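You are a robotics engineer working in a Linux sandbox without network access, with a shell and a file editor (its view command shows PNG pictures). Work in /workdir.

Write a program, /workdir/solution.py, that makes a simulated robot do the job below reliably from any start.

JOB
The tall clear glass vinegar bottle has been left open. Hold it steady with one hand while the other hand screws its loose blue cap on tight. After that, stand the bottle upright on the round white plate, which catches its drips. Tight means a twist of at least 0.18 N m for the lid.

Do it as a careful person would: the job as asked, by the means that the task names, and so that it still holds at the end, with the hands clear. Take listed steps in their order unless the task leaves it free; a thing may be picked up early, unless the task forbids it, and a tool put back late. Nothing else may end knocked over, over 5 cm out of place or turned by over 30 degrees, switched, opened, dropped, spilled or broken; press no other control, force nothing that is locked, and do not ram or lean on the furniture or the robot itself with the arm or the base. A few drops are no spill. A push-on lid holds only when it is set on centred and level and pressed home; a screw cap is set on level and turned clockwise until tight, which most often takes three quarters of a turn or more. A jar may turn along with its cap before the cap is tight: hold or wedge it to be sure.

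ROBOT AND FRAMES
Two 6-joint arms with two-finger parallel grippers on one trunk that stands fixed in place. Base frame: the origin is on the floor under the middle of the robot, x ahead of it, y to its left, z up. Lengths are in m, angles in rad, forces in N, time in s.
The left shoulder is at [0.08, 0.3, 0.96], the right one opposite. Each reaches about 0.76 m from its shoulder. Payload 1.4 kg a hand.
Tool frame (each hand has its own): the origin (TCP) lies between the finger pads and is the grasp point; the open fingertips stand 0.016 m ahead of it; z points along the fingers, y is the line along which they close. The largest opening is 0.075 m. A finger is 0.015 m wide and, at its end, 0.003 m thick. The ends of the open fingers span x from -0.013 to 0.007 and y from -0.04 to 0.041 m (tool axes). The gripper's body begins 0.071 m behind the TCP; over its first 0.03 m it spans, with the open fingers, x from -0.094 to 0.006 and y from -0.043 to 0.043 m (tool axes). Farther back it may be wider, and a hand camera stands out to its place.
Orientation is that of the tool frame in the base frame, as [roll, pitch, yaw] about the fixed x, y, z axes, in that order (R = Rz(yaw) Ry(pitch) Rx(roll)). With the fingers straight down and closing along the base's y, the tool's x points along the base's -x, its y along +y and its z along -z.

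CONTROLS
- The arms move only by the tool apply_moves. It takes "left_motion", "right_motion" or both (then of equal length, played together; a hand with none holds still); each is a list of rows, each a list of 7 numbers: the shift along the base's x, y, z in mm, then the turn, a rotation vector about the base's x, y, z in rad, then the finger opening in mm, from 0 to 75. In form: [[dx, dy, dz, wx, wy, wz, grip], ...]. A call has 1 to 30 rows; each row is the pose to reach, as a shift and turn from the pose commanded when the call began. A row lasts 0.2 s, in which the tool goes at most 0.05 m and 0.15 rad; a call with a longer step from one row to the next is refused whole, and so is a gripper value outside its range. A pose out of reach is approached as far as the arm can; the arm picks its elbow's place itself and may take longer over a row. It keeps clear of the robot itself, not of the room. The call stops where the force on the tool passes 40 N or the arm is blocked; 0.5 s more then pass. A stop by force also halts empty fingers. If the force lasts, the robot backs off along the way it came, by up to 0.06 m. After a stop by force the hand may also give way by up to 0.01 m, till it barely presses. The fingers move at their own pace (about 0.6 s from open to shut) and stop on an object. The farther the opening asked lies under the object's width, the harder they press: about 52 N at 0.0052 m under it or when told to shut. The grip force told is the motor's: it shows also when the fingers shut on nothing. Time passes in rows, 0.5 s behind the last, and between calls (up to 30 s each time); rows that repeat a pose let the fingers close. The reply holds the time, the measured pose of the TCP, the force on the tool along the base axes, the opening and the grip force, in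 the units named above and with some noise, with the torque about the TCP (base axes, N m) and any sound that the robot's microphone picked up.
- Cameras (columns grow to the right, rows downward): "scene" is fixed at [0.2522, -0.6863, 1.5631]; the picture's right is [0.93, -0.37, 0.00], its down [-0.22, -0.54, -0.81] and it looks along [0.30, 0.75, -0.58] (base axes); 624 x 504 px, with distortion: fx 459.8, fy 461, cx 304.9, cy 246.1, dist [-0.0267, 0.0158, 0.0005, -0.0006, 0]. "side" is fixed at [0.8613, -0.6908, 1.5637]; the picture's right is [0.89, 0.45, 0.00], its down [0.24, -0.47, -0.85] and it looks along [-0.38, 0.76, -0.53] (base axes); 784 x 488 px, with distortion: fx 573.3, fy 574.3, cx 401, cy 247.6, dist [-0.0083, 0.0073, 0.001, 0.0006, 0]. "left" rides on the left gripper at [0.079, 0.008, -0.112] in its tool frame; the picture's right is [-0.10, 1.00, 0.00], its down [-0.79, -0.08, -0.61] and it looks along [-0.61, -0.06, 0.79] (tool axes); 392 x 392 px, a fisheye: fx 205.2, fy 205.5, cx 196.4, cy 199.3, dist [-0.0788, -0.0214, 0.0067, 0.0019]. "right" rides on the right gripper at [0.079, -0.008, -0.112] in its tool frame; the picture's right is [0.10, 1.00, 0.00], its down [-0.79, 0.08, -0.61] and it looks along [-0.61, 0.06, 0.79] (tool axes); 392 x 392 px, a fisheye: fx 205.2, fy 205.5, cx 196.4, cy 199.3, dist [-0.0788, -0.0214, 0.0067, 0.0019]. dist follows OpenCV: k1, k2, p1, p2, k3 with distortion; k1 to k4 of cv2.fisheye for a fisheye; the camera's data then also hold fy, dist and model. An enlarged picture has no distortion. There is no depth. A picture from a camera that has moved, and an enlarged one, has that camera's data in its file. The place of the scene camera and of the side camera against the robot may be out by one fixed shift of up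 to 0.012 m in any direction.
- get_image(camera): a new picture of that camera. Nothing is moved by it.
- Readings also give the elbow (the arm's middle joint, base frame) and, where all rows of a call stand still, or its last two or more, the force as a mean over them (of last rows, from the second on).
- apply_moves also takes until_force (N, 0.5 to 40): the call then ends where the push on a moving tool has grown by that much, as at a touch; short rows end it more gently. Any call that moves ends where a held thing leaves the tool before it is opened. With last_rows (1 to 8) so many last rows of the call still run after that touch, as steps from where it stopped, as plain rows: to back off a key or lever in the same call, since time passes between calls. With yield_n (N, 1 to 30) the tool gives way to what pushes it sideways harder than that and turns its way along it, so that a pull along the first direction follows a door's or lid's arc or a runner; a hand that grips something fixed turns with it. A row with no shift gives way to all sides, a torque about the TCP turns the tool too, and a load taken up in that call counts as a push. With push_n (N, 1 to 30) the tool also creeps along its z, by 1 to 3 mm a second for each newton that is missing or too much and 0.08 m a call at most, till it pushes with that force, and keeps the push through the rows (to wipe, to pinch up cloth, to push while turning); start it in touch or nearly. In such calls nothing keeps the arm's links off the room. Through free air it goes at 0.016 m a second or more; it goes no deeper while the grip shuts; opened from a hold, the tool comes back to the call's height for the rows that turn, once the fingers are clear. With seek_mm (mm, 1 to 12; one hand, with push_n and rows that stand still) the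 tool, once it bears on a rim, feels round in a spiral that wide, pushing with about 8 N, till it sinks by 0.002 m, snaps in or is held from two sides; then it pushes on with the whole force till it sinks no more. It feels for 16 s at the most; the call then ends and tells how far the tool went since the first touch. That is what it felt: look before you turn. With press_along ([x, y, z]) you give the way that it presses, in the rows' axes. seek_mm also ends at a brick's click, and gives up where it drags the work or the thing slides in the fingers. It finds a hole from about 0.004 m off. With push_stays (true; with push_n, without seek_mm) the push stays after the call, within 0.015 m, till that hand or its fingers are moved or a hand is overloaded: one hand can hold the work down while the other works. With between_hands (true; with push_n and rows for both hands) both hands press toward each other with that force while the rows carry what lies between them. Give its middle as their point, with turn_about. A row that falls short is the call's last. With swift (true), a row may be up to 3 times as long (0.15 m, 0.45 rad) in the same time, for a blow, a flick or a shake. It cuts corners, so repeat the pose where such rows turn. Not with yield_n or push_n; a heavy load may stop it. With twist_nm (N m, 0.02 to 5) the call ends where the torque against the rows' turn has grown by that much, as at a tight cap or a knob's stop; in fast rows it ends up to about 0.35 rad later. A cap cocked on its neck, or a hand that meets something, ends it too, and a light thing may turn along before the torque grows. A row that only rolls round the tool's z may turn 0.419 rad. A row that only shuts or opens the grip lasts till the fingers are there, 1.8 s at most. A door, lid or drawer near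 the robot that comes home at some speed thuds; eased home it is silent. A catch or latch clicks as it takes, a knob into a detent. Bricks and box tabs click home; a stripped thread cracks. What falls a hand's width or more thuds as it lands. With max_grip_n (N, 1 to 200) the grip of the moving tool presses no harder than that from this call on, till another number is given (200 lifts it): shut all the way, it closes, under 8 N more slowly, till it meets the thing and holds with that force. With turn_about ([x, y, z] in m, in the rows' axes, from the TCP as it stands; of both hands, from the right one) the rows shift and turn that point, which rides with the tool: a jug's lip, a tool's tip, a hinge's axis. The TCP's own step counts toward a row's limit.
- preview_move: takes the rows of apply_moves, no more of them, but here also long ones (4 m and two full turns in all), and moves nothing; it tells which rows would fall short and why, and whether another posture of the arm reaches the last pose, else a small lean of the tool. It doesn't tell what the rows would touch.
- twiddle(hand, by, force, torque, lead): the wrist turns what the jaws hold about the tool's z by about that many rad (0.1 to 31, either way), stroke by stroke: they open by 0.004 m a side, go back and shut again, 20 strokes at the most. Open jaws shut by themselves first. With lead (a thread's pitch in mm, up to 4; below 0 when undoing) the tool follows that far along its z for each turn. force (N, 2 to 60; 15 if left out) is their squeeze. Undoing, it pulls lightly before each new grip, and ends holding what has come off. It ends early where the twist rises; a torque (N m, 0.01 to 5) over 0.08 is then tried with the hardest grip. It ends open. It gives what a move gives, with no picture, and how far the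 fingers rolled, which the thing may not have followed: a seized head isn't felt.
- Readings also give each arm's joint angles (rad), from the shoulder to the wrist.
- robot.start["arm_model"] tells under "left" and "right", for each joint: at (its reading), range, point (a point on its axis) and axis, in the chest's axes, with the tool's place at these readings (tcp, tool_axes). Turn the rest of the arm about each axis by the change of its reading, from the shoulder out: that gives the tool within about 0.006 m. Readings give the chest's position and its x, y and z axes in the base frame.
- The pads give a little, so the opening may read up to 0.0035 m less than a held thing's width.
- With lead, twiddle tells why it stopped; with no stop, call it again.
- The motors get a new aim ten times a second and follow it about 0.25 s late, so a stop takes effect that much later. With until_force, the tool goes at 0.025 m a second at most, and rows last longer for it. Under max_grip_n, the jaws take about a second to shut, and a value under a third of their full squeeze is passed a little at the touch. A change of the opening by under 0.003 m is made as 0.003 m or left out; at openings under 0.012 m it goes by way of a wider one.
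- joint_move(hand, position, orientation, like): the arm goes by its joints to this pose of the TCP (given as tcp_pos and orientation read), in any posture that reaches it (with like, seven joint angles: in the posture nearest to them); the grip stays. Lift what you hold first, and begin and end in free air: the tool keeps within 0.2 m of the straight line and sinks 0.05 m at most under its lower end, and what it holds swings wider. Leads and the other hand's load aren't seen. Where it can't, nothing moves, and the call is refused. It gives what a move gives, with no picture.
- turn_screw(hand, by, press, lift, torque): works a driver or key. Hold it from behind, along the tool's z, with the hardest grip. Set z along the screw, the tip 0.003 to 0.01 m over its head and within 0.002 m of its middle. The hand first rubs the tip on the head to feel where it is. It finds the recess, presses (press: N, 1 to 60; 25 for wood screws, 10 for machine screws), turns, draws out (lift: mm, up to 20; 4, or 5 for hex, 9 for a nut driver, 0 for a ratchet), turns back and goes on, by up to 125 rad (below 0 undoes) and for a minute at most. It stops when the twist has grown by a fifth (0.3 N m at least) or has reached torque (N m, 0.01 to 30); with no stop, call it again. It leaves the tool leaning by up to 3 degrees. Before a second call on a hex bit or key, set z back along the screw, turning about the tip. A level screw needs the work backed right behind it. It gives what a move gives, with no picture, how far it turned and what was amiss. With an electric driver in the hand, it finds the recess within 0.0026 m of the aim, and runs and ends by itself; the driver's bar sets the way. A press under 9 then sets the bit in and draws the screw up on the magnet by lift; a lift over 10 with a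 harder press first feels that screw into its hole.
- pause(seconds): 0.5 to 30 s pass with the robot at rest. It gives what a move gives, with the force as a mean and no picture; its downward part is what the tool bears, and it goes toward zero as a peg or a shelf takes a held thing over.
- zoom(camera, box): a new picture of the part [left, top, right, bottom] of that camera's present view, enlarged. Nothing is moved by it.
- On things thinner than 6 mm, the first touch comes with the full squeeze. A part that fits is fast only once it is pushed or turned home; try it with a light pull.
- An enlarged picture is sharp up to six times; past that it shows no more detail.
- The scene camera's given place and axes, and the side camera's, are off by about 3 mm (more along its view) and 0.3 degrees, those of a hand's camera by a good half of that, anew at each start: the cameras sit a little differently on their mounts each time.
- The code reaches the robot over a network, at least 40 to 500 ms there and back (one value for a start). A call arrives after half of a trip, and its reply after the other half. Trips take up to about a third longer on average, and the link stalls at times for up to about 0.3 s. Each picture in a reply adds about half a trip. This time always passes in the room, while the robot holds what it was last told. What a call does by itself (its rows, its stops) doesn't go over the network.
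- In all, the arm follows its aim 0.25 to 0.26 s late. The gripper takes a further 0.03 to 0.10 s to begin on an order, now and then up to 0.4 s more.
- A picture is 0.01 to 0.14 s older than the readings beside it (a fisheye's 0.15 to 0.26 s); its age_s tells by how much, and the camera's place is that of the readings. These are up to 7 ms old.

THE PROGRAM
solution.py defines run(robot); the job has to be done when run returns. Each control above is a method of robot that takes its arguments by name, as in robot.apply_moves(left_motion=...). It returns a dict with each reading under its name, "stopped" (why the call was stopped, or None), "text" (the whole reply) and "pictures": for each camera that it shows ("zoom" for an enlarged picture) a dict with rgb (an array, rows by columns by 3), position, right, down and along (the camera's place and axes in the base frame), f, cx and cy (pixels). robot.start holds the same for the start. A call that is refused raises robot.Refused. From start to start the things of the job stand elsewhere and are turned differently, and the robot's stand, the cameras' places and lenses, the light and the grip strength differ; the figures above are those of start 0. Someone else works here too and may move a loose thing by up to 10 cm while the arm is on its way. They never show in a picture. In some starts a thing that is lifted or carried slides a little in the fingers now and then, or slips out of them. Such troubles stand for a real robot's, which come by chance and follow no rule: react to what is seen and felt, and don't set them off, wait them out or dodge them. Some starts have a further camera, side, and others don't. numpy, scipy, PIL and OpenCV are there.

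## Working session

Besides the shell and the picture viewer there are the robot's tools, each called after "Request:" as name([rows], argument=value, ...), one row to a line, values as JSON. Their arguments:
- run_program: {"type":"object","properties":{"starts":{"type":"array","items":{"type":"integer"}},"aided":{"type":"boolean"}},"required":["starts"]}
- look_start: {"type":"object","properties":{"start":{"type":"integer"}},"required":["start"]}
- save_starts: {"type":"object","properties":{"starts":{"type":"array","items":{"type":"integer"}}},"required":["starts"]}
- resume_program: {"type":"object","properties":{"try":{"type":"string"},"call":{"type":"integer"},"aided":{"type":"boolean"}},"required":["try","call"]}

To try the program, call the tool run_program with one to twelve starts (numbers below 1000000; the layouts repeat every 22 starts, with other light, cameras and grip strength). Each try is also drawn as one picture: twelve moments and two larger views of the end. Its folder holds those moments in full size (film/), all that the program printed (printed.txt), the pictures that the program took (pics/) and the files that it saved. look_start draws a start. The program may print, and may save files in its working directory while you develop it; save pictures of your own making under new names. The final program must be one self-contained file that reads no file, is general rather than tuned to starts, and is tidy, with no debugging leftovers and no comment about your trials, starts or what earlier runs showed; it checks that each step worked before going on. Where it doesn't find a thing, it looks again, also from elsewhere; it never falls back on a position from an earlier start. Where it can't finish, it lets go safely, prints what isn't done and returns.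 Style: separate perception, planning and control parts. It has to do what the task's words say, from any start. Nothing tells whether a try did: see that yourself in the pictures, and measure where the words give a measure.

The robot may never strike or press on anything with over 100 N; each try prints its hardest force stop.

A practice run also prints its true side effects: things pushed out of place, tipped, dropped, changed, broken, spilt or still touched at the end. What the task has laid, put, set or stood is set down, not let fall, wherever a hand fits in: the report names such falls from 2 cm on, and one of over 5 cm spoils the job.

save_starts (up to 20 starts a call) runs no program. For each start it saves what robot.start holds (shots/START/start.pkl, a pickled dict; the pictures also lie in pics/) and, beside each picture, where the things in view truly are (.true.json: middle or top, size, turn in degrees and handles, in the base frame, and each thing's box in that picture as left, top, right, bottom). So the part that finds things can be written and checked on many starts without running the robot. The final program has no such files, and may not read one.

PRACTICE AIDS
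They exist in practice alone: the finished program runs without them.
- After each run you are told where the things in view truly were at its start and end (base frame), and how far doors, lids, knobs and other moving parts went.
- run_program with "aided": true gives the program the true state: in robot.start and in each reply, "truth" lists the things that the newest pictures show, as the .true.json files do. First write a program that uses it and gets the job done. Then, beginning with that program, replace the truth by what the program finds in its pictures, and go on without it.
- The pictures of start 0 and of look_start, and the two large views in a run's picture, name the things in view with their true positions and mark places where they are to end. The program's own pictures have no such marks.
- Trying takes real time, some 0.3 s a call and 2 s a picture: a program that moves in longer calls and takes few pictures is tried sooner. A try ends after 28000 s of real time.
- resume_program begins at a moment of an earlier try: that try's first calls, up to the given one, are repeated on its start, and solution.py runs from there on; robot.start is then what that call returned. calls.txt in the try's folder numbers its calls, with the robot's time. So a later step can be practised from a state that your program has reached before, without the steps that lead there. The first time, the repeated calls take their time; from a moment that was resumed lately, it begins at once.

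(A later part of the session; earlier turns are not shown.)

```bash
cd /workdir && wc -l src/*.py && cat src/a_base.py && sed -n 1,420p src/b_perception.py
```

```text
  115 src/a_base.py
  529 src/b_perception.py
  258 src/c_planning.py
  249 src/d_control.py
  703 src/e_job.py
 1854 total
"""Screw the blue cap on to the vinegar bottle, then stand the bottle on the white plate.

The right hand fetches the cap and screws it on in strokes while the left hand holds the
bottle; the left hand then carries the bottle to the plate.  Both hands grip from the side,
because the arms cannot point straight down over the counter.

Parts: geometry, perception, planning, control and the job itself.
"""
from dataclasses import dataclass
from enum import Enum
from operator import attrgetter
from typing import Callable

import cv2
import numpy as np
from scipy.ndimage import maximum_filter1d
from scipy.spatial.transform import Rotation

# ======================================================================================
# Geometry
# ======================================================================================

UP = np.array([0.0, 0.0, 1.0])
FLAT = np.array([1.0, 1.0, 0.0])
ZERO = np.zeros(3)

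# The things, in metres from the middle of their foot.  A profile lists (radius, height).
CAP_PROFILE = [(0.0158, 0.0), (0.0158, 0.001), (0.01513, 0.0156), (0.01457, 0.0169), (0.0133, 0.0174)]
CAP_RADIUS, CAP_HEIGHT = 0.016, 0.018
RING_PROFILE = [(0.01543, 0.2129), (0.01531, 0.2172)]  # the blue ring under the bottle's thread
RING_HEIGHT, CAP_SEAT = 0.215, 0.2187  # of the ring's middle, and of the tight cap's foot
BOTTLE_RADIUS, SHOULDER_HEIGHT, BOTTLE_HEIGHT = 0.033, 0.128, 0.233
LABEL_RADIUS, LABEL_BOTTOM, LABEL_TOP, LABEL_HALF_SPAN = 0.0324, 0.02, 0.123, np.radians(115)
PANEL_FROM, PANEL_TO = np.radians(61), np.radians(109)  # white panels on both sides of the label's middle
PLATE_RADIUS, PLATE_HEIGHT, PLATE_FLOOR = 0.0997, 0.0195, 0.006
PLATE_PLAY = 0.025  # how far from the plate's middle the bottle still stands flat
COUNTER_THICKNESS = 0.04


def unit(vector):
    return vector / np.linalg.norm(vector, axis=-1, keepdims=True)


def length(vector):
    return float(np.linalg.norm(vector))


def rotation(rotation_vector):
    return Rotation.from_rotvec(rotation_vector).as_matrix()


def turn_between(old_axes, new_axes):
    return Rotation.from_matrix(new_axes @ old_axes.T).as_rotvec()


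def angle_between(first, second):
    return float(np.arctan2(length(np.cross(first, second)), first @ second))


def circle(radius, angles, height):
    return np.stack(np.broadcast_arrays(radius * np.cos(angles), radius * np.sin(angles), height), -1)


def box_corners(low, high):
    return np.array(np.meshgrid(*zip(low, high))).reshape(3, -1).T


def axes_around(axis, toward):
    """Axes whose z is `axis` and whose x points as nearly as it can along `toward`."""
    x = unit(toward - axis * (toward @ axis))
    return np.column_stack([x, np.cross(axis, x), axis])


@dataclass
class Pose:
    origin: np.ndarray
    axes: np.ndarray

    @classmethod
    def upright(cls, origin, yaw=0.0):
        return cls(np.array(origin, float), rotation(yaw * UP))

    @property
    def axis(self):
        return self.axes[:, 2]

    @property
    def lean(self):
        return angle_between(self.axis, UP)

    def at(self, height):
        return self.origin + height * self.axis

    def place(self, points):
        return self.origin + points @ self.axes.T

    def local(self, points):
        return (points - self.origin) @ self.axes

    def carry(self, pose):
        return Pose(self.place(pose.origin), self.axes @ pose.axes)

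    def relative(self, pose):
        return Pose(self.local(pose.origin), self.axes.T @ pose.axes)

    def foot(self, height):
        """Where the origin would be if the thing were set upright about its point at `height`."""
        return self.at(height) - height * UP

    def shifted(self, shift):
        return Pose(self.origin + shift, self.axes)

    def facing(self, point):
        return Pose(self.origin, axes_around(self.axis, point - self.origin))


# ======================================================================================
# Perception
# ======================================================================================


def blueness(colours):
    return (colours[..., 2] - colours[..., 0]) / (colours[..., 2] + colours[..., 0] + 20)


def inkiness(colours):
    """Blue and dark: holds also for the label's pale back, as it shows through the glass."""
    return blueness(colours) - 0.1 * np.log(np.maximum(colours.mean(-1) / 100, 1))


def redness(colours):
    return (colours[..., 0] - colours[..., 1]) / (colours[..., 0] + colours[..., 1] + 20)


def whiteness(colours):
    return 0.3 * np.log(colours.min(-1) + 10) - 1.3


def white_balance(picture):
    """Channel gains that make the room's light surfaces grey."""
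    colours = picture["rgb"].reshape(-1, 3)
    light = colours[(colours.min(1) > 90) & (colours.max(1) < 245)]
    grey = np.median(light, 0) if len(light) > 500 else np.ones(3)
    return (grey.max() / grey).astype(np.float32)


def camera_pose(picture):
    return Pose(np.array(picture["position"], float),
                np.column_stack([picture["right"], picture["down"], picture["along"]]))


class View:
    """A picture with its camera's place and lens."""

    def __init__(self, picture, gains, pose):
        self.lens, self.pose = picture, pose
        self.rgb = cv2.GaussianBlur(np.minimum(picture["rgb"] * gains, 255), (0, 0), 0.8)
        self.size = np.array(self.rgb.shape[1::-1])

    @property
    def eye(self):
        return self.pose.origin

    def project(self, points):
        lens = self.lens
        x, y, z = np.moveaxis(self.pose.local(points), -1, 0)
        if lens.get("model") == "fisheye":
            radius = np.maximum(np.hypot(x, y), 1e-9)
            angle = np.arctan2(radius, z)
            scale = angle * np.polyval([*lens["dist"][::-1], 1], angle * angle) / radius
            x, y = x * scale, y * scale
        else:
            z = np.maximum(z, 1e-3)
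            x, y = x / z, y / z
            if "dist" in lens:
                k1, k2, p1, p2, k3 = lens["dist"]
                r2 = np.minimum(x * x + y * y, 2.0)
                scale = np.polyval([k3, k2, k1, 1], r2)
                x, y = (x * scale + 2 * p1 * x * y + p2 * (r2 + 2 * x * x),
                        y * scale + 2 * p2 * x * y + p1 * (r2 + 2 * y * y))
        return np.stack([lens["cx"] + lens["f"] * x, lens["cy"] + lens.get("fy", lens["f"]) * y], -1)

    def pixels_per_metre(self, point):
        return self.lens["f"] / length(point - self.eye)

    def sample(self, image, pixels):
        """Values of an image of this view at a table of pixels; NaN outside the picture."""
        return cv2.remap(image, pixels.astype(np.float32), None, cv2.INTER_LINEAR, borderValue=(np.nan,) * 3)


# --- Outlines: points on a thing's edges, and their outward normals in the picture ----


def hull_outline(view, pose, profile, count, span=np.pi):
    """The silhouette of a convex turned body, within `span` of the side that faces the eye."""
    pose = pose.facing(view.eye)
    angles = np.linspace(-np.pi, np.pi, 120, endpoint=False)
    surface = np.concatenate([circle(radius, angles, height) for radius, height in profile])
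    pixels = view.project(pose.place(surface))
    hull = cv2.convexHull(pixels.astype(np.float32), returnPoints=False)[:, 0]
    hull = np.append(hull, hull[0])
    sides = np.diff(pixels[hull], axis=0)
    along = np.append(0, np.cumsum(np.linalg.norm(sides, axis=1)))
    stations = (np.arange(count) + 0.5) / count * along[-1]
    points = np.column_stack([np.interp(stations, along, column) for column in surface[hull].T])
    side = np.searchsorted(along, stations) - 1
    normals = unit(sides[side, ::-1] * [1, -1])
    normals *= np.sign(np.sum(normals * (pixels[hull[side]] - pixels.mean(0)), 1))[:, None]
    keep = np.abs(np.arctan2(points[:, 1], points[:, 0])) <= span
    return pose.place(points[keep]), normals[keep]


def curve_outline(view, pose, points, outward):
    pixels = view.project(pose.place(points))
    normals = unit(np.gradient(pixels, axis=0)[:, ::-1] * [1, -1])
    outside = view.project(pose.place(points + 0.001 * outward)) - pixels
    return pose.place(points), normals * np.sign(np.sum(normals * outside, 1))[:, None]


def joined(*outlines):
    return tuple(np.concatenate(parts) for parts in zip(*outlines))


def cap_outline(view, pose):
    return hull_outline(view, pose, CAP_PROFILE, 120)


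def held_cap_outline(view, pose):
    """Seen from below, without the far rim, which the bottle's neck may hide."""
    return hull_outline(view, pose, CAP_PROFILE, 120, np.radians(115))


def capped_neck_outline(view, pose):
    return held_cap_outline(view, pose.shifted(CAP_SEAT * pose.axis))


def ring_underside(view, pose, count):
    radius, height = RING_PROFILE[0]
    return curve_outline(view, pose.facing(view.eye), circle(radius, np.linspace(-1.1, 1.1, count), height), -UP)


def ring_outline(view, pose, count=120):
    if pose.local(view.eye)[2] > RING_HEIGHT:
        return hull_outline(view, pose, RING_PROFILE, count, np.radians(112))
    return joined(hull_outline(view, pose, RING_PROFILE, count, np.radians(92)), ring_underside(view, pose, count // 4))


def behind_label(eye, points):
    """Whether the label on the near wall hides these points of the far wall (bottle's frame)."""
    rays = points - eye
    to_other_wall = -2 * np.sum(points[:, :2] * rays[:, :2], 1) / np.sum(rays[:, :2] ** 2, 1)
    x, y, z = (points + rays * to_other_wall[:, None]).T
    return ((to_other_wall < -1e-3) & (LABEL_BOTTOM - 0.002 < z) & (z < LABEL_TOP + 0.002)
            & (np.abs(np.arctan2(y, x)) < LABEL_HALF_SPAN + 0.05))


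def label_outline(view, pose):
    """The edges of the label's blue, also those seen from behind through the glass."""
    eye = pose.local(view.eye)
    bearing = np.arctan2(eye[1], eye[0])
    graze = np.arccos(min(LABEL_RADIUS / length(eye[:2]), 0.99))
    angles = np.linspace(-LABEL_HALF_SPAN, LABEL_HALF_SPAN, 48)[1:-1]
    heights = np.linspace(LABEL_BOTTOM + 0.012, LABEL_TOP - 0.012, 16)

    def face_on(angle):
        return np.abs(np.arccos(np.cos(angle - bearing)) - graze) > 0.35

    curves = [(circle(LABEL_RADIUS, angles, LABEL_BOTTOM), -UP, face_on(angles)),
              (circle(LABEL_RADIUS, angles, LABEL_TOP), UP, face_on(angles))]
    for side in (-1, 1):
        for angle in (side * PANEL_FROM, side * LABEL_HALF_SPAN):
            curves.append((circle(LABEL_RADIUS, angle, heights), circle(side, angle + np.pi / 2, 0), face_on(angle)))
        flank = bearing + side * graze
        curves.append((circle(LABEL_RADIUS, flank, heights), circle(1, flank, 0), np.cos(flank) > np.cos(PANEL_FROM)))
    outlines = []
    for points, outward, shown in curves:
        keep = shown & ~behind_label(eye, points)
        outlines.append([part[keep] for part in curve_outline(view, pose, points, outward)])
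    return joined(*outlines)


def bottle_outline(view, pose):
    return joined(label_outline(view, pose), ring_outline(view, pose, 56))


def plate_outline(view, pose):
    return hull_outline(view, pose, [(PLATE_RADIUS, PLATE_HEIGHT)], 120)


# --- Likeness: a quick score for many places, from probes on both sides of an edge ----


def cap_likeness(probe):
    around = np.linspace(-np.pi, np.pi, 12, endpoint=False)
    inside = probe(np.concatenate([circle(0.014, np.linspace(-0.8, 0.8, 3), 0.008), circle(0.008, around[::3], 0.015)]))
    outside = probe(circle(0.025, around, np.where(np.cos(around) > 0.3, -0.001, np.where(np.cos(around) < -0.3, 0.021, 0.009))))
    return np.clip(inside, -0.1, 0.3).mean(1) - 1.5 * np.clip(outside, 0, 0.3).mean(1)


def bottle_likeness(probe):
    def edge(inside, outside):
        inside = probe(inside)
        return np.clip(np.minimum(inside - probe(outside), 2 * inside), -0.05, 0.2)

    columns = np.arcsin(np.linspace(-0.8, 0.8, 7))
    angles = np.concatenate([columns, np.pi - columns])
    heights = np.linspace(LABEL_BOTTOM, LABEL_TOP, 6)[1:-1]
    rims = [edge(circle(LABEL_RADIUS, angles, height - step), circle(LABEL_RADIUS, angles, height + step))
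            .reshape(-1, 2, len(columns)).max(1) for height, step in ((LABEL_BOTTOM, -0.004), (LABEL_TOP, 0.004))]
    beside = probe(np.concatenate([circle(LABEL_RADIUS + 0.008, side * np.pi / 2, heights) for side in (-1, 1)]))
    shoulder = probe(circle(0.02, columns[::2], LABEL_TOP + 0.02))
    ring = probe(np.concatenate([circle(0.015, columns[1::2] * 2, RING_HEIGHT + k * 0.003) for k in (-1, 0, 1)]))
    return (np.minimum(*rims).mean(1) + 0.4 * np.clip(ring.max(1), 0, 0.15)
            - np.clip(beside, 0, 0.2).mean(1) - np.clip(shoulder, 0, 0.2).mean(1))


def plate_likeness(probe):
    around = np.linspace(-np.pi, np.pi, 24, endpoint=False)
    inside = probe(circle(PLATE_RADIUS - 0.009, around, PLATE_HEIGHT))
    return np.clip(inside - probe(circle(PLATE_RADIUS + 0.012, around, PLATE_HEIGHT)), -0.1, 0.25).mean(1)


@dataclass
class Shape:
    """What a thing looks like, and how it is searched for."""
    name: str
    outline: Callable
    likeness: Callable
    tint: Callable      # tells the thing's colour from its surroundings
    least_tint: float
    middle: float       # height of the middle of the ball that holds it
    radius: float       # radius of that ball
    breadth: float      # its own radius about its axis
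    least_support: float
    grain: float        # spacing of the places that a search tries
    yaws: int = 1       # how many turns about its axis look different


CAP = Shape("cap", cap_outline, cap_likeness, blueness, 0.06, 0.009, 0.02, CAP_RADIUS, 0.55, 0.004)
HELD_CAP = Shape("held cap", held_cap_outline, None, blueness, 0.06, 0.009, 0.02, CAP_RADIUS, 0.45, 0.004)
CAPPED_NECK = Shape("capped neck", capped_neck_outline, None, blueness, 0.06, CAP_SEAT + 0.009, 0.02, CAP_RADIUS, 0.55, 0.004)
RING = Shape("ring", ring_outline, None, blueness, 0.04, RING_HEIGHT, 0.017, CAP_RADIUS, 0.55, 0.002)
BOTTLE = Shape("bottle", bottle_outline, bottle_likeness, inkiness, 0.0, 0.115, 0.12, BOTTLE_RADIUS, 0.52, 0.004, yaws=18)
LABEL = Shape("label", label_outline, None, inkiness, 0.0, 0.07, 0.065, BOTTLE_RADIUS, 0.4, 0.004)
PLATE = Shape("plate", plate_outline, plate_likeness, whiteness, 0.0, PLATE_HEIGHT, 0.1, PLATE_RADIUS, 0.4, 0.008)


@dataclass
class Sighting:
    pose: Pose
    support: float      # the share of the outline that lies on edges of the picture


support_of = attrgetter("support")


def likely_places(view, shape, low, high, count):
    """The places in the box from `low` to `high` where the picture looks most like the shape."""
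    corners = box_corners(low, high)
    sight = Pose(view.eye, axes_around(unit(corners.mean(0) - view.eye), UP))
    near, far = sight.local(corners).min(0), sight.local(corners).max(0)
    near[2] = max(near[2], 0.08)
    layers = 2 + int(np.log(max(far[2] / near[2], 1)) * shape.radius / (1.5 * shape.grain))
    depths = np.geomspace(near[2], max(far[2], near[2]), max(layers, 2 + int(2 * (far[2] - near[2]) / min(high - low))))
    grid = np.meshgrid(np.arange(near[0], far[0], shape.grain), np.arange(near[1], far[1], shape.grain), depths)
    places = sight.place(np.stack(grid, -1).reshape(-1, 3))
    places = places[np.all((places >= low) & (places <= high), 1)]
    pixels = view.project(places + shape.middle * UP)
    places = places[np.all((pixels > 0) & (pixels < view.size), 1)]
    if len(places) == 0:
        return []
    blur = 0.3 * shape.grain * view.pixels_per_metre(corners.mean(0))
    tint = shape.tint(cv2.GaussianBlur(view.rgb, (0, 0), blur))

    def scores_of(batch):
        toward = unit((view.eye - batch) * FLAT)
        axes = np.stack([toward, np.cross(UP, toward), np.broadcast_to(UP, toward.shape)], 1)
        return shape.likeness(lambda points: np.nan_to_num(
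            view.sample(tint, view.project(batch[:, None] + points @ axes)), nan=-0.1))

    scores = np.concatenate([scores_of(batch) for batch in np.array_split(places, len(places) // 8000 + 1)])
    rays = unit(places + shape.middle * UP - view.eye)
    found = []
    while len(found) < count and scores.max() > 0.015:
        best = scores.argmax()
        found.append(places[best])
        scores[np.linalg.norm(rays - rays[best], axis=1) * length(places[best] - view.eye) < 3 * shape.grain] = -1
    return found


def find_edges(view, shape, pixels, normals, reach):
    """How far along each normal the picture steps out of the shape's colour, and whether it does."""
    steps = np.arange(-reach - 8, reach + 4.01, 0.5)
    line = pixels[:, None] + steps[:, None] * normals[:, None]
    sideways = normals[:, None, ::-1] * [1, -1]
    colours = sum(view.sample(view.rgb, line + k * sideways) for k in (-1, 0, 1)) / 3
    tint = shape.tint(colours)
    at = np.arange(15, len(steps) - 7)
    change = np.nan_to_num(colours[:, at + 2] - colours[:, at - 2])
    strength = np.sqrt(np.sum(change ** 2, -1) + 2 * (change[..., 0] - change[..., 2]) ** 2)
    inside = maximum_filter1d(np.nan_to_num(tint, nan=-1), 13, axis=1)[:, at - 8]
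    leaves = ((inside > shape.least_tint) & (inside - tint[:, at + 6] > np.maximum(0.04, 0.5 * inside))
              & (tint[:, at + 2] < tint[:, at - 2]) & (strength > 10))
    peaks = leaves[:, 1:-1] & (strength[:, 1:-1] >= strength[:, :-2]) & (strength[:, 1:-1] > strength[:, 2:])
    merit = np.where(peaks, strength[:, 1:-1] * np.exp(-0.5 * (steps[at][1:-1] / reach) ** 2), 0)
    best = merit.argmax(1) + 1
    before, peak, after = (strength[np.arange(len(pixels)), best + k] for k in (-1, 0, 1))
    offsets = steps[at][best] + 0.25 * (before - after) / np.minimum(before - 2 * peak + after, -1e-6)
    return offsets, merit.max(1) > 0


def fit(view, shape, pose, slack, lean_spread=0.05, rounds=6):
    """Move a pose, which may be out by `slack` metres, till the outline lies on the picture's edges."""
    expected_axis = pose.axis
    prior = np.diag(np.array([0.05, 0.05, 0.05, lean_spread, lean_spread, 0.1]) ** -2.0)
    widest = max(3.0, slack * view.pixels_per_metre(pose.at(shape.middle)))
    support = 0.0
    for reach in np.geomspace(widest, 2.0, rounds):
        points, normals = shape.outline(view, pose)
        pixels = view.project(points)
        offsets, found = find_edges(view, shape, pixels, normals, reach)
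        if found.sum() < 12:
            return Sighting(pose, 0.0)
        middle = pose.at(shape.middle)
        motions = [*np.eye(3), *(np.cross(axis, points - middle) for axis in pose.axes.T)]
        slopes = np.column_stack([np.sum((view.project(points + 1e-5 * motion) - pixels) * normals, 1) / 1e-5
                                  for motion in motions])[found]
        offsets = offsets[found]
        pull = prior @ np.concatenate([ZERO, np.cross(pose.axis, expected_axis) @ pose.axes])
        step = np.zeros(6)
        for width in np.geomspace(0.5 * reach, max(0.5, 0.05 * reach), 8):
            weighted = slopes.T / (1 + ((offsets - slopes @ step) / width) ** 2)
            step = np.linalg.solve(weighted @ slopes + prior, weighted @ offsets + pull)
        axes = pose.axes @ rotation(step[3:])
        pose = Pose(middle + step[:3] - shape.middle * axes[:, 2], axes)
        support = np.sum(np.abs(offsets - slopes @ step) < 1.0) / len(points)
    return Sighting(pose, support)


def fit_upright(view, shape, place, slack, lean_spread=0.05):
    """Fit a thing that stands near `place`, turned any way about its axis."""
    def ranked(poses, rounds):
        upright = [Pose(pose.origin, axes_around(UP, pose.axes[:, 0])) for pose in poses]
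        return sorted((fit(view, shape, pose, slack, lean_spread, rounds) for pose in upright), key=support_of)

    poses = [Pose.upright(place, 2 * np.pi * k / shape.yaws) for k in range(shape.yaws)]
    if len(poses) > 1:
        poses = [sighting.pose for sighting in ranked(poses, 2)[-3:]]
    best = ranked(poses, 6)[-1]
    return max(best, *ranked([best.pose], 6), key=support_of)


def fit_label(view, pose):
    """Fit the label of a bottle close to the camera, from several guesses at its turn and at how far it has slid."""
    best = Sighting(pose, 0.0)
    for slack, slide in ((0.008, 0.0), (0.008, 0.015), (0.02, 0.0)):
        for yaw in (0.0, -0.15, 0.15, -0.35, 0.35):
            sighting = fit(view, LABEL, Pose(pose.at(-slide), pose.axes @ rotation(yaw * UP)), slack)
            if length((sighting.pose.at(LABEL_TOP) - pose.at(LABEL_TOP)) * FLAT) < 0.02:
                best = max(best, sighting, key=support_of)
            if best.support > 0.8:
                return best
        if best.support > 0.65:
            break
    return best


def fit_around(view, shape, pose, span):
    """Fit a small thing that may lie up to `span` from where it is expected."""
    middle = pose.at(shape.middle)
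    sight = axes_around(unit(middle - view.eye), UP)
    steps = np.arange(-span, span + 1e-6, 0.001)
    shifts = np.stack(np.meshgrid(steps, steps), -1).reshape(-1, 2) @ sight[:, :2].T
    tint = np.clip(shape.tint(view.rgb), 0, 0.25)
    options = []
    for depth in np.arange(-(span // 0.012), span // 0.012 + 1) * 0.012:
        deeper = pose.shifted(depth * sight[:, 2])
        points, normals = shape.outline(view, deeper)
        pixels = view.project(points + shifts[:, None])
        step = 0.001 * view.pixels_per_metre(middle) * normals
        contrast = np.nan_to_num(view.sample(tint, pixels - step) - view.sample(tint, pixels + step)).mean(1)
        options.append(fit(view, shape, deeper.shifted(shifts[contrast.argmax()]), 0.003))
    return max(options, key=support_of)


def cap_rise(view, capped_neck):
    """How far the cap stands above its seat, judged by the ring's lower edge, or None."""
    likely = 0.0015
    points, normals = ring_underside(view, capped_neck.shifted(-likely * capped_neck.axis), 40)
    pixels = view.project(points)
    per_metre = np.sum((view.project(points - 1e-4 * capped_neck.axis) - pixels) * normals, 1) / 1e-4
    offsets, found = find_edges(view, RING, pixels, normals, 0.003 * per_metre.max())
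    return likely + float(np.median((offsets / per_metre)[found])) if found.mean() > 0.5 else None


def counter_edge(views, height):
    """The x of the red counter's front edge, or None."""
    xs, ys = np.arange(0.33, 0.76, 0.002), np.arange(-0.38, 0.1, 0.01)
    response = np.zeros(len(xs))
    for view in views:
        # From in front of the edge, the red ends at the underside of the slab.
        heights = height - COUNTER_THICKNESS * (view.eye[0] < xs)
        points = np.stack(np.broadcast_arrays(xs, ys[:, None], heights), -1)
        red = np.clip(view.sample(redness(view.rgb), view.project(points)), 0.02, 0.1)
        rise = np.nan_to_num(np.gradient(red, axis=1)).mean(0)
        response += np.convolve(rise, np.hanning(17), "same")
    return float(xs[response.argmax()]) if response.max() > 0.015 else None


class Camera:
    """Takes pictures with one camera, fixed or on an arm, and finds things in them."""

    def __init__(self, robot, name, arm=None):
        self.robot, self.name, self.arm = robot, name, arm
        self.picture = robot.start["pictures"][name]
        self.gains = white_balance(self.picture)
        self.mount = arm.read_pose.relative(camera_pose(self.picture)) if arm else None
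        self.shift = ZERO               # brings a fixed camera to agree with the other

    @property
    def pose(self):
        return self.arm.pose.carry(self.mount) if self.arm else camera_pose(self.picture).shifted(self.shift)

    def box_around(self, points):
        """The part of the picture that is worth enlarging to see these points, or None."""
        wide = View(self.picture, self.gains, self.pose)
        pixels = np.clip(wide.project(points), 0, wide.size)
        half = max(np.ptp(pixels, axis=0).max() / 2, wide.size.min() / 12)
        if half > 0.35 * wide.size.min():
            return None
        middle = np.clip((pixels.min(0) + pixels.max(0)) / 2, half, wide.size - half)
        if self.arm and length(np.abs(middle - wide.size / 2) + half) > 0.85 * wide.lens["f"]:
            return None
        return [int(side) for side in (*(middle - half), *(middle + half))]
```

```bash
cd /workdir && sed -n 420,540p src/b_perception.py && cat src/c_planning.py
```

```text
    def look(self, box=None):
        """A new picture, of the whole view or of a box in it."""
        if box:
            picture = self.robot.zoom(camera=self.name, box=box)["pictures"]["zoom"]
        else:
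            picture = self.picture = self.robot.get_image(camera=self.name)["pictures"][self.name]
            self.gains = white_balance(picture)
        if self.arm:
            self.mount = self.arm.read_pose.relative(camera_pose(picture))
            return View(picture, self.gains, self.pose)
        return View(picture, self.gains, camera_pose(picture).shifted(self.shift))

    def box_on(self, centre, radius):
        across = axes_around(unit(centre - self.pose.origin), UP)
        return self.box_around(Pose(centre, across).place(circle(radius, np.arange(8) * np.pi / 4, 0)))

    def find(self, shape, middle, spread):
        """The best sighting of a thing that stands within `spread` (x, y, z) of `middle`, or None."""
        low, high = middle - spread, middle + spread
        margin = shape.breadth * FLAT
        wide_box = self.box_around(box_corners(low - margin, high + margin + 2 * shape.middle * UP))
        wide, best = self.look(wide_box), None
        for place in likely_places(wide, shape, low, high, 4):
            centre = place + shape.middle * UP
            box = self.box_on(centre, 1.1 * shape.radius + 2 * shape.grain)
            closer = box and (not wide_box or wide_box[2] - wide_box[0] > 1.5 * (box[2] - box[0]))
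            view = self.look(box) if closer else wide
            sighting = fit_upright(view, shape, place, 2 * shape.grain, 0.05 if self.arm else 0.01)
            beyond = np.abs(sighting.pose.origin - middle) - spread
            if beyond.max() < 0.03 * length(centre - view.eye) and sighting.pose.lean < 0.25:
                if sighting.support > (best.support if best else shape.least_support):
                    best = sighting
            if best and best.support > shape.least_support + 0.15:
                break
        return best


def foot_at_height(camera, shape, pose, height):
    """A seen thing's foot, moved along the line of sight to its known height."""
    ray = pose.at(shape.middle) - camera.pose.origin
    return pose.origin + ray * (height - pose.origin[2]) / ray[2]


SEARCH_MIDDLE, SEARCH_SPREAD = np.array([0.64, 0.02, 0.91]), np.array([0.23, 0.42, 0.05])  # all that is in reach
NEARBY = np.array([0.03, 0.03, 0.015])


class Scene:
    """Where the counter and the things on it were last seen, by the fixed cameras' reckoning."""

    def __init__(self, fixed_cameras):
        self.cameras = fixed_cameras
        self.height, self.edge, self.places = None, None, {}

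    def survey(self):
        """Look for everything.  What both cameras see aligns them; the things' feet give the counter's height."""
        shapes = (PLATE, BOTTLE, CAP)
        seen = [[camera.find(shape, SEARCH_MIDDLE, SEARCH_SPREAD) for shape in shapes] for camera in self.cameras]
        gaps = [first.pose.origin - last.pose.origin for first, last in zip(seen[0], seen[-1]) if first and last]
        gaps = [gap for gap in gaps if length(gap) < 0.045]
        half_gap = np.mean(gaps, 0) / 2 if gaps else ZERO
        found = []
        for camera, sightings, shift in zip(self.cameras, seen, (-half_gap, half_gap)):
            camera.shift = camera.shift + shift
            found += [(sighting.support, shape, camera, sighting.pose.shifted(shift))
                      for shape, sighting in zip(shapes, sightings) if sighting]
        if found:
            self.height = float(np.median([pose.origin[2] for *_, pose in found]))
        for _, shape, camera, pose in sorted(found, key=lambda entry: entry[0]):
            if abs(pose.origin[2] - self.height) < 0.025:
                self.places[shape.name] = foot_at_height(camera, shape, pose, self.height)

    def see(self, shape, middle, spread=NEARBY):
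        """The foot of a thing that is near `middle` and at its height, or None."""
        for camera in self.cameras:
            sighting = camera.find(shape, middle, spread)
            if sighting:
                return foot_at_height(camera, shape, sighting.pose, middle[2])
        return None

    def locate(self, shape, hand_cameras=()):
        """Look for a thing where it was, then all over the counter.  Tells whether it was seen."""
        middle, spread = SEARCH_MIDDLE * FLAT + self.height * UP, SEARCH_SPREAD * FLAT + NEARBY * UP
        place = self.see(shape, self.places[shape.name]) if shape.name in self.places else None
        if place is None:
            place = self.see(shape, middle, spread)
        if place is None:
            sightings = filter(None, [camera.find(shape, middle, spread + 0.05 * UP) for camera in hand_cameras])
            best = max(sightings, key=support_of, default=None)
            place = best.pose.origin if best and best.support > 0.6 else None
        if place is not None:
            self.note(shape, place)
        return place is not None

    def see_plate(self):
        """Whether the plate is seen.  Where it has not moved, a part of its rim will do."""
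        last = self.places[PLATE.name]
        for camera in self.cameras:
            view = camera.look(camera.box_on(last + PLATE.middle * UP, 1.25 * PLATE.radius))
            sighting = fit(view, PLATE, Pose.upright(last), 0.006, 0.005)
            place = foot_at_height(camera, PLATE, sighting.pose, self.height)
            say("glimpse", camera.name, round(sighting.support, 2), mm(place - last))
            if sighting.support > 0.24 and length(place - last) < 0.012:
                self.note(PLATE, place)
                return True
        return self.locate(PLATE)

    def note(self, shape, place):
        self.places[shape.name] = place * FLAT + self.height * UP


# ======================================================================================
# Planning
# ======================================================================================


def tool_axes(heading, tilt):
    """Fingers pointing toward `heading`, `tilt` up from straight down, closing level (degrees)."""
    heading, tilt = np.radians([heading, tilt])
    z = circle(np.sin(tilt), heading, -np.cos(tilt))
    y = circle(1, heading + np.pi / 2, 0)
    return np.column_stack([np.cross(y, z), y, z])


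def heading_of(tool):
    return float(np.degrees(np.arctan2(tool.axis[1], tool.axis[0])))


def tilt_of(tool):
    """Also, for a held thing's pose in the tool's frame, the tool's tilt at which that thing is upright."""
    return float(np.degrees(np.arccos(-tool.axis[2])))


def ahead(tool):
    """The level direction in which a tool's fingers point."""
    return unit(tool.axis * FLAT)


class Linkage:
    """An arm's kinematics.  Joints: base, shoulder, elbow, wrist pitch, wrist yaw, roll."""

    SHOULDER, UPPER_ARM, FOREARM, WRIST, HAND, HAND_DROP = 0.02, 0.264, 0.2523, 0.0739, 0.1664, 0.0435
    LOWEST = np.array([-2.5, -1.53, 0.1, -1.29, -1.53, -2.05])
    HIGHEST = np.array([2.5, 2.05, 2.8, 1.775, 1.53, 2.05])

    def __init__(self, base):
        self.base = base

    def joints(self, tool, least_elbow=0.0):
        """The joint angles for a pose.  One that is too far is approached as nearly as `least_elbow` allows."""
        x, _, z = tool.axes.T
        wrist = tool.origin - self.HAND * z - self.HAND_DROP * x - self.base
        swing = np.arctan2(wrist[1], wrist[0])
        outward = np.array([np.cos(swing), np.sin(swing), 0.0])
        yaw = np.arcsin(outward[0] * z[1] - outward[1] * z[0])
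        pitch = np.arctan2(z @ outward, z[2]) % (2 * np.pi)
        out = wrist @ outward - self.SHOULDER - self.WRIST * np.sin(pitch)
        up = wrist[2] - self.WRIST * np.cos(pitch)
        a, b = self.UPPER_ARM, self.FOREARM
        elbow = np.arccos(np.clip((out * out + up * up - a * a - b * b) / (2 * a * b), -1, np.cos(least_elbow)))
        shoulder = np.arctan2(out, up) - np.arctan2(b * np.sin(elbow), a + b * np.cos(elbow))
        unrolled = np.cos(pitch) * outward - np.sin(pitch) * UP
        roll = np.arctan2(-unrolled @ tool.axes[:, 1], unrolled @ x)
        return np.array([swing, shoulder, elbow, pitch - shoulder - elbow, yaw, roll])

    def tool(self, joints):
        """The tool's pose, and its shift and turn for each joint's motion (6 by 6)."""
        swing, yaw, roll = joints[[0, 4, 5]]
        outward, across = circle(1, swing + np.array([0, np.pi / 2]), 0)
        pitches = np.cumsum(joints[1:4])[:, None]
        upper_arm, forearm, wrist_link = np.sin(pitches) * outward + np.cos(pitches) * UP
        shoulder = self.base + self.SHOULDER * outward
        elbow = shoulder + self.UPPER_ARM * upper_arm
        wrist = elbow + self.FOREARM * forearm
        hand = wrist + self.WRIST * wrist_link
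        unrolled = np.cross(across, wrist_link)
        z = np.cos(yaw) * wrist_link + np.sin(yaw) * across
        x = np.cos(roll) * unrolled + np.sin(roll) * np.cross(z, unrolled)
        tool = Pose(hand + self.HAND * z + self.HAND_DROP * x, np.column_stack([x, np.cross(z, x), z]))
        axes = np.array([UP, across, across, across, -unrolled, z])
        pivots = np.array([self.base, shoulder, elbow, wrist, hand, hand])
        return tool, np.hstack([np.cross(axes, tool.origin - pivots), axes]).T


@dataclass
class Obstacle:
    """An upright cylinder on the counter."""
    foot: np.ndarray
    radius: float
    height: float

    def distance(self, points):
        offsets = np.atleast_2d(points) - self.foot
        return float(np.min(np.maximum(np.linalg.norm(offsets * FLAT, axis=-1) - self.radius,
                                       offsets[..., 2] - self.height)))


CAMERA_SPOT, CAMERA_SIZE = np.array([0.079, 0.0, -0.112]), 0.014  # tool frame
FINGERTIP = np.array([0.007, 0.0, 0.016])                         # the tips' lower corner
WIDE_OPEN, CAP_OPEN, STROKE_OPEN = 0.075, 0.056, 0.046
LEVEL_TILT = 85
BOTTLE_GRIP_HEIGHT, CAP_GRIP_HEIGHT = 0.115, 0.012
GRIP_DEPTH = 0.004                                                # of a thing's axis behind the TCP
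GRIP_POINT = np.array([0.0, 0.0, -GRIP_DEPTH])
STAGING_INSET = 0.05                                              # of the cap from the counter's edge
STROKE = 48                                                       # degrees
HOLDING_HEADING, HOLDING_TILT = -50, 84                           # leave room for the screwing hand
CARRY_HEIGHT = 0.015


def hand_points(tool, opening):
    """Points on the outside of a hand and its camera."""
    half = opening / 2
    side = np.array([[0.007, half + 0.003, 0.016], [-0.013, half + 0.003, 0.016],
                     [0.007, half + 0.014, -0.02], [-0.05, half + 0.014, -0.02],
                     [0.006, half + 0.025, -0.06], [-0.094, half + 0.025, -0.06],
                     [0.006, 0.045, -0.1], [0.0, 0.045, -0.15], [0.0, 0.045, -0.2], [0.0, 0.045, -0.25],
                     CAMERA_SPOT + [CAMERA_SIZE, 0.02, 0.0]])
    return tool.place(np.concatenate([side, side * [1, -1, 1]]))


def clearance(tools, opening, obstacles):
    points = np.concatenate([hand_points(tool, opening) for tool in tools])
    return min((obstacle.distance(points) for obstacle in obstacles), default=1.0)


def grip_on(foot, height, heading, tilt):
    axes = tool_axes(heading, tilt)
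    return Pose(foot + height * UP + GRIP_DEPTH * unit(axes[:, 2] * FLAT), axes)


def camera_drop(tilt):
    """How far below the TCP a hand's camera reaches."""
    return CAMERA_SIZE - (tool_axes(0, tilt) @ CAMERA_SPOT)[2]


def bottle_grip(bottle, heading, tilt):
    return grip_on(bottle, BOTTLE_GRIP_HEIGHT, heading, tilt)


def backed_off(tool, back, up):
    return tool.shifted(up * UP - back * ahead(tool))


def cheapest(options):
    """The plan of the (cost, plan) pair that costs least, or None."""
    return min(options, key=lambda option: option[0], default=(0, None))[1]


def plan_steep_grip(arm, cap, obstacles):
    """A grip on a cap that lies far in on the counter.

    The hand slopes down so steeply that its camera stays above the counter.
    """
    options = []
    for tilt in range(46, 61, 2):
        tip_drop = -(tool_axes(0, tilt) @ FINGERTIP)[2]
        height = max(tip_drop + 0.003, camera_drop(tilt) + 0.002)
        if height - tip_drop > CAP_HEIGHT - 0.006:
            break
        for heading in range(-40, 81, 4):
            grip = grip_on(cap - 2 * GRIP_DEPTH * circle(1, np.radians(heading), 0), height, heading, tilt)
            path = [grip, backed_off(grip, 0.0, 0.015), backed_off(grip, 0.05, 0.04)]
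            slack, room = arm.slack(path), clearance(path, CAP_OPEN, obstacles)
            if slack > 0 and room > 0.005:
                cost = (tilt - 46) / 5 + abs(heading - 15) / 60 + 0.05 / (slack + 0.03) + 0.03 / min(room, 0.04)
                options.append((cost, grip))
    return cheapest(options)


def plan_bottle_grip(arm, bottle, obstacles, stays):
    """A grip on the bottle's body; if the bottle `stays` there, one that is out of the other hand's way."""
    options = []
    for tilt in range(HOLDING_TILT, 94, 3):
        for heading in range(-70, 31, 4):
            grip = bottle_grip(bottle, heading, tilt)
            path = [grip, backed_off(grip, 0.0, 0.015), backed_off(grip, 0.06, 0.01), backed_off(grip, 0.12, 0.03)]
            slack, room = arm.slack(path), clearance(path, WIDE_OPEN, obstacles)
            if slack > 0 and room > 0.002:
                awkward = (tilt - HOLDING_TILT) / 6 + abs(heading - HOLDING_HEADING) / (20 if stays else 100)
                options.append((awkward + 0.15 / (slack + 0.03) + 0.01 / min(room, 0.03), grip))
    return cheapest(options)


def screwing_grip(bottle, heading):
    return grip_on(bottle, CAP_SEAT + CAP_GRIP_HEIGHT, heading, LEVEL_TILT)


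def plan_strokes(arm, bottle):
    """The heading at which the screwing hand begins its strokes, or None."""
    for heading in range(70, 55, -2):
        if arm.slack([grip_on(bottle, BOTTLE_HEIGHT + rise, heading - turned, LEVEL_TILT)
                      for rise in (0.0, 0.035) for turned in (0, STROKE)]) > 0.12:
            return heading
    return None


def plan_staging(arm, grip, cap, edge, obstacles):
    """A place near the counter's edge where a level hand can take the cap.

    Level, the hand's camera hangs below the counter's top, so it has to stay in front of the edge.
    """
    options = []
    for y in np.arange(-0.36, -0.19, 0.02):
        place = np.array([edge + STAGING_INSET, y, cap[2]])
        carry = [grip.shifted(share * (place - cap) + CARRY_HEIGHT * UP) for share in np.linspace(0.3, 1, 4)]
        if (plan_level_grip(arm, place, edge, obstacles) and arm.slack(carry) > 0
                and clearance(carry, CAP_OPEN, obstacles) > 0.005):
            options.append((abs(y + 0.28), place))
    return cheapest(options)


def plan_level_grip(arm, cap, edge, obstacles):
    """A level grip on a cap that lies near the counter's edge, or None."""
    options = []
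    for heading in range(-20, 31, 5):
        grip = grip_on(cap, CAP_GRIP_HEIGHT, heading, LEVEL_TILT)
        path = [grip, backed_off(grip, 0.03, 0.06)]
        if (grip.place(CAMERA_SPOT)[0] < edge - 0.035 and arm.slack(path) > 0
                and clearance(path, CAP_OPEN, obstacles) > 0.02):
            options.append((abs(heading - 5), grip))
    return cheapest(options)


def holding_slack(arm, bottle, heading):
    return arm.slack([bottle_grip(bottle + rise * UP, heading, HOLDING_TILT) for rise in (0, 0.035)])


def can_work_at(left, right, bottle, heading, cap):
    """Whether the right hand can fetch the cap and screw it on while the left holds the bottle so."""
    first = plan_strokes(right, bottle)
    return (first is not None and first - STROKE - heading > 55 and holding_slack(left, bottle, heading) > 0.15
            and (cap is None or bottle[1] - cap[1] > 0.11))


def plan_work_spot(left, right, bottle, cap, edge, obstacles):
    """A free place for the bottle, near where it stands, at which both hands can work."""
    options = []
    for x in np.arange(max(edge + BOTTLE_RADIUS + 0.02, 0.55), 0.68, 0.015):
        for y in np.arange(-0.14, 0.12, 0.015):
            spot = np.array([x, y, bottle[2]])
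            grip = bottle_grip(spot, HOLDING_HEADING, HOLDING_TILT)
            if (all(obstacle.distance(spot) > BOTTLE_RADIUS + 0.02 for obstacle in obstacles)
                    and clearance([grip], WIDE_OPEN, obstacles) > 0.002
                    and can_work_at(left, right, spot, HOLDING_HEADING, cap)):
                cost = (5 * length(spot - bottle) + (70 - plan_strokes(right, spot)) / 8
                        + 0.15 / holding_slack(left, spot, HOLDING_HEADING) + 0.01 / (x - edge - BOTTLE_RADIUS))
                options.append((cost, spot))
    return cheapest(options)


def plan_carry_height(start, end, obstacles):
    """How high over the counter to carry the bottle's foot."""
    way = np.linspace(start, end, 20)
    return CARRY_HEIGHT + max((obstacle.height for obstacle in obstacles
                               if obstacle.distance(way) < BOTTLE_RADIUS + 0.02), default=0.0)


def plan_heading_at(arm, place, heading, tilt):
    """The heading, as near to the given one as is handy, with which to stand the bottle at `place`."""
    options = []
    for turned_to in range(-70, 41, 5):
        grip = bottle_grip(place, turned_to, tilt)
        slack = arm.slack([grip, backed_off(grip, 0.0, 0.03), backed_off(grip, 0.08, 0.01)])
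        if slack > 0:
            options.append((abs(turned_to - heading) / 100 + 0.2 / (slack + 0.05), turned_to))
    return cheapest(options)
```

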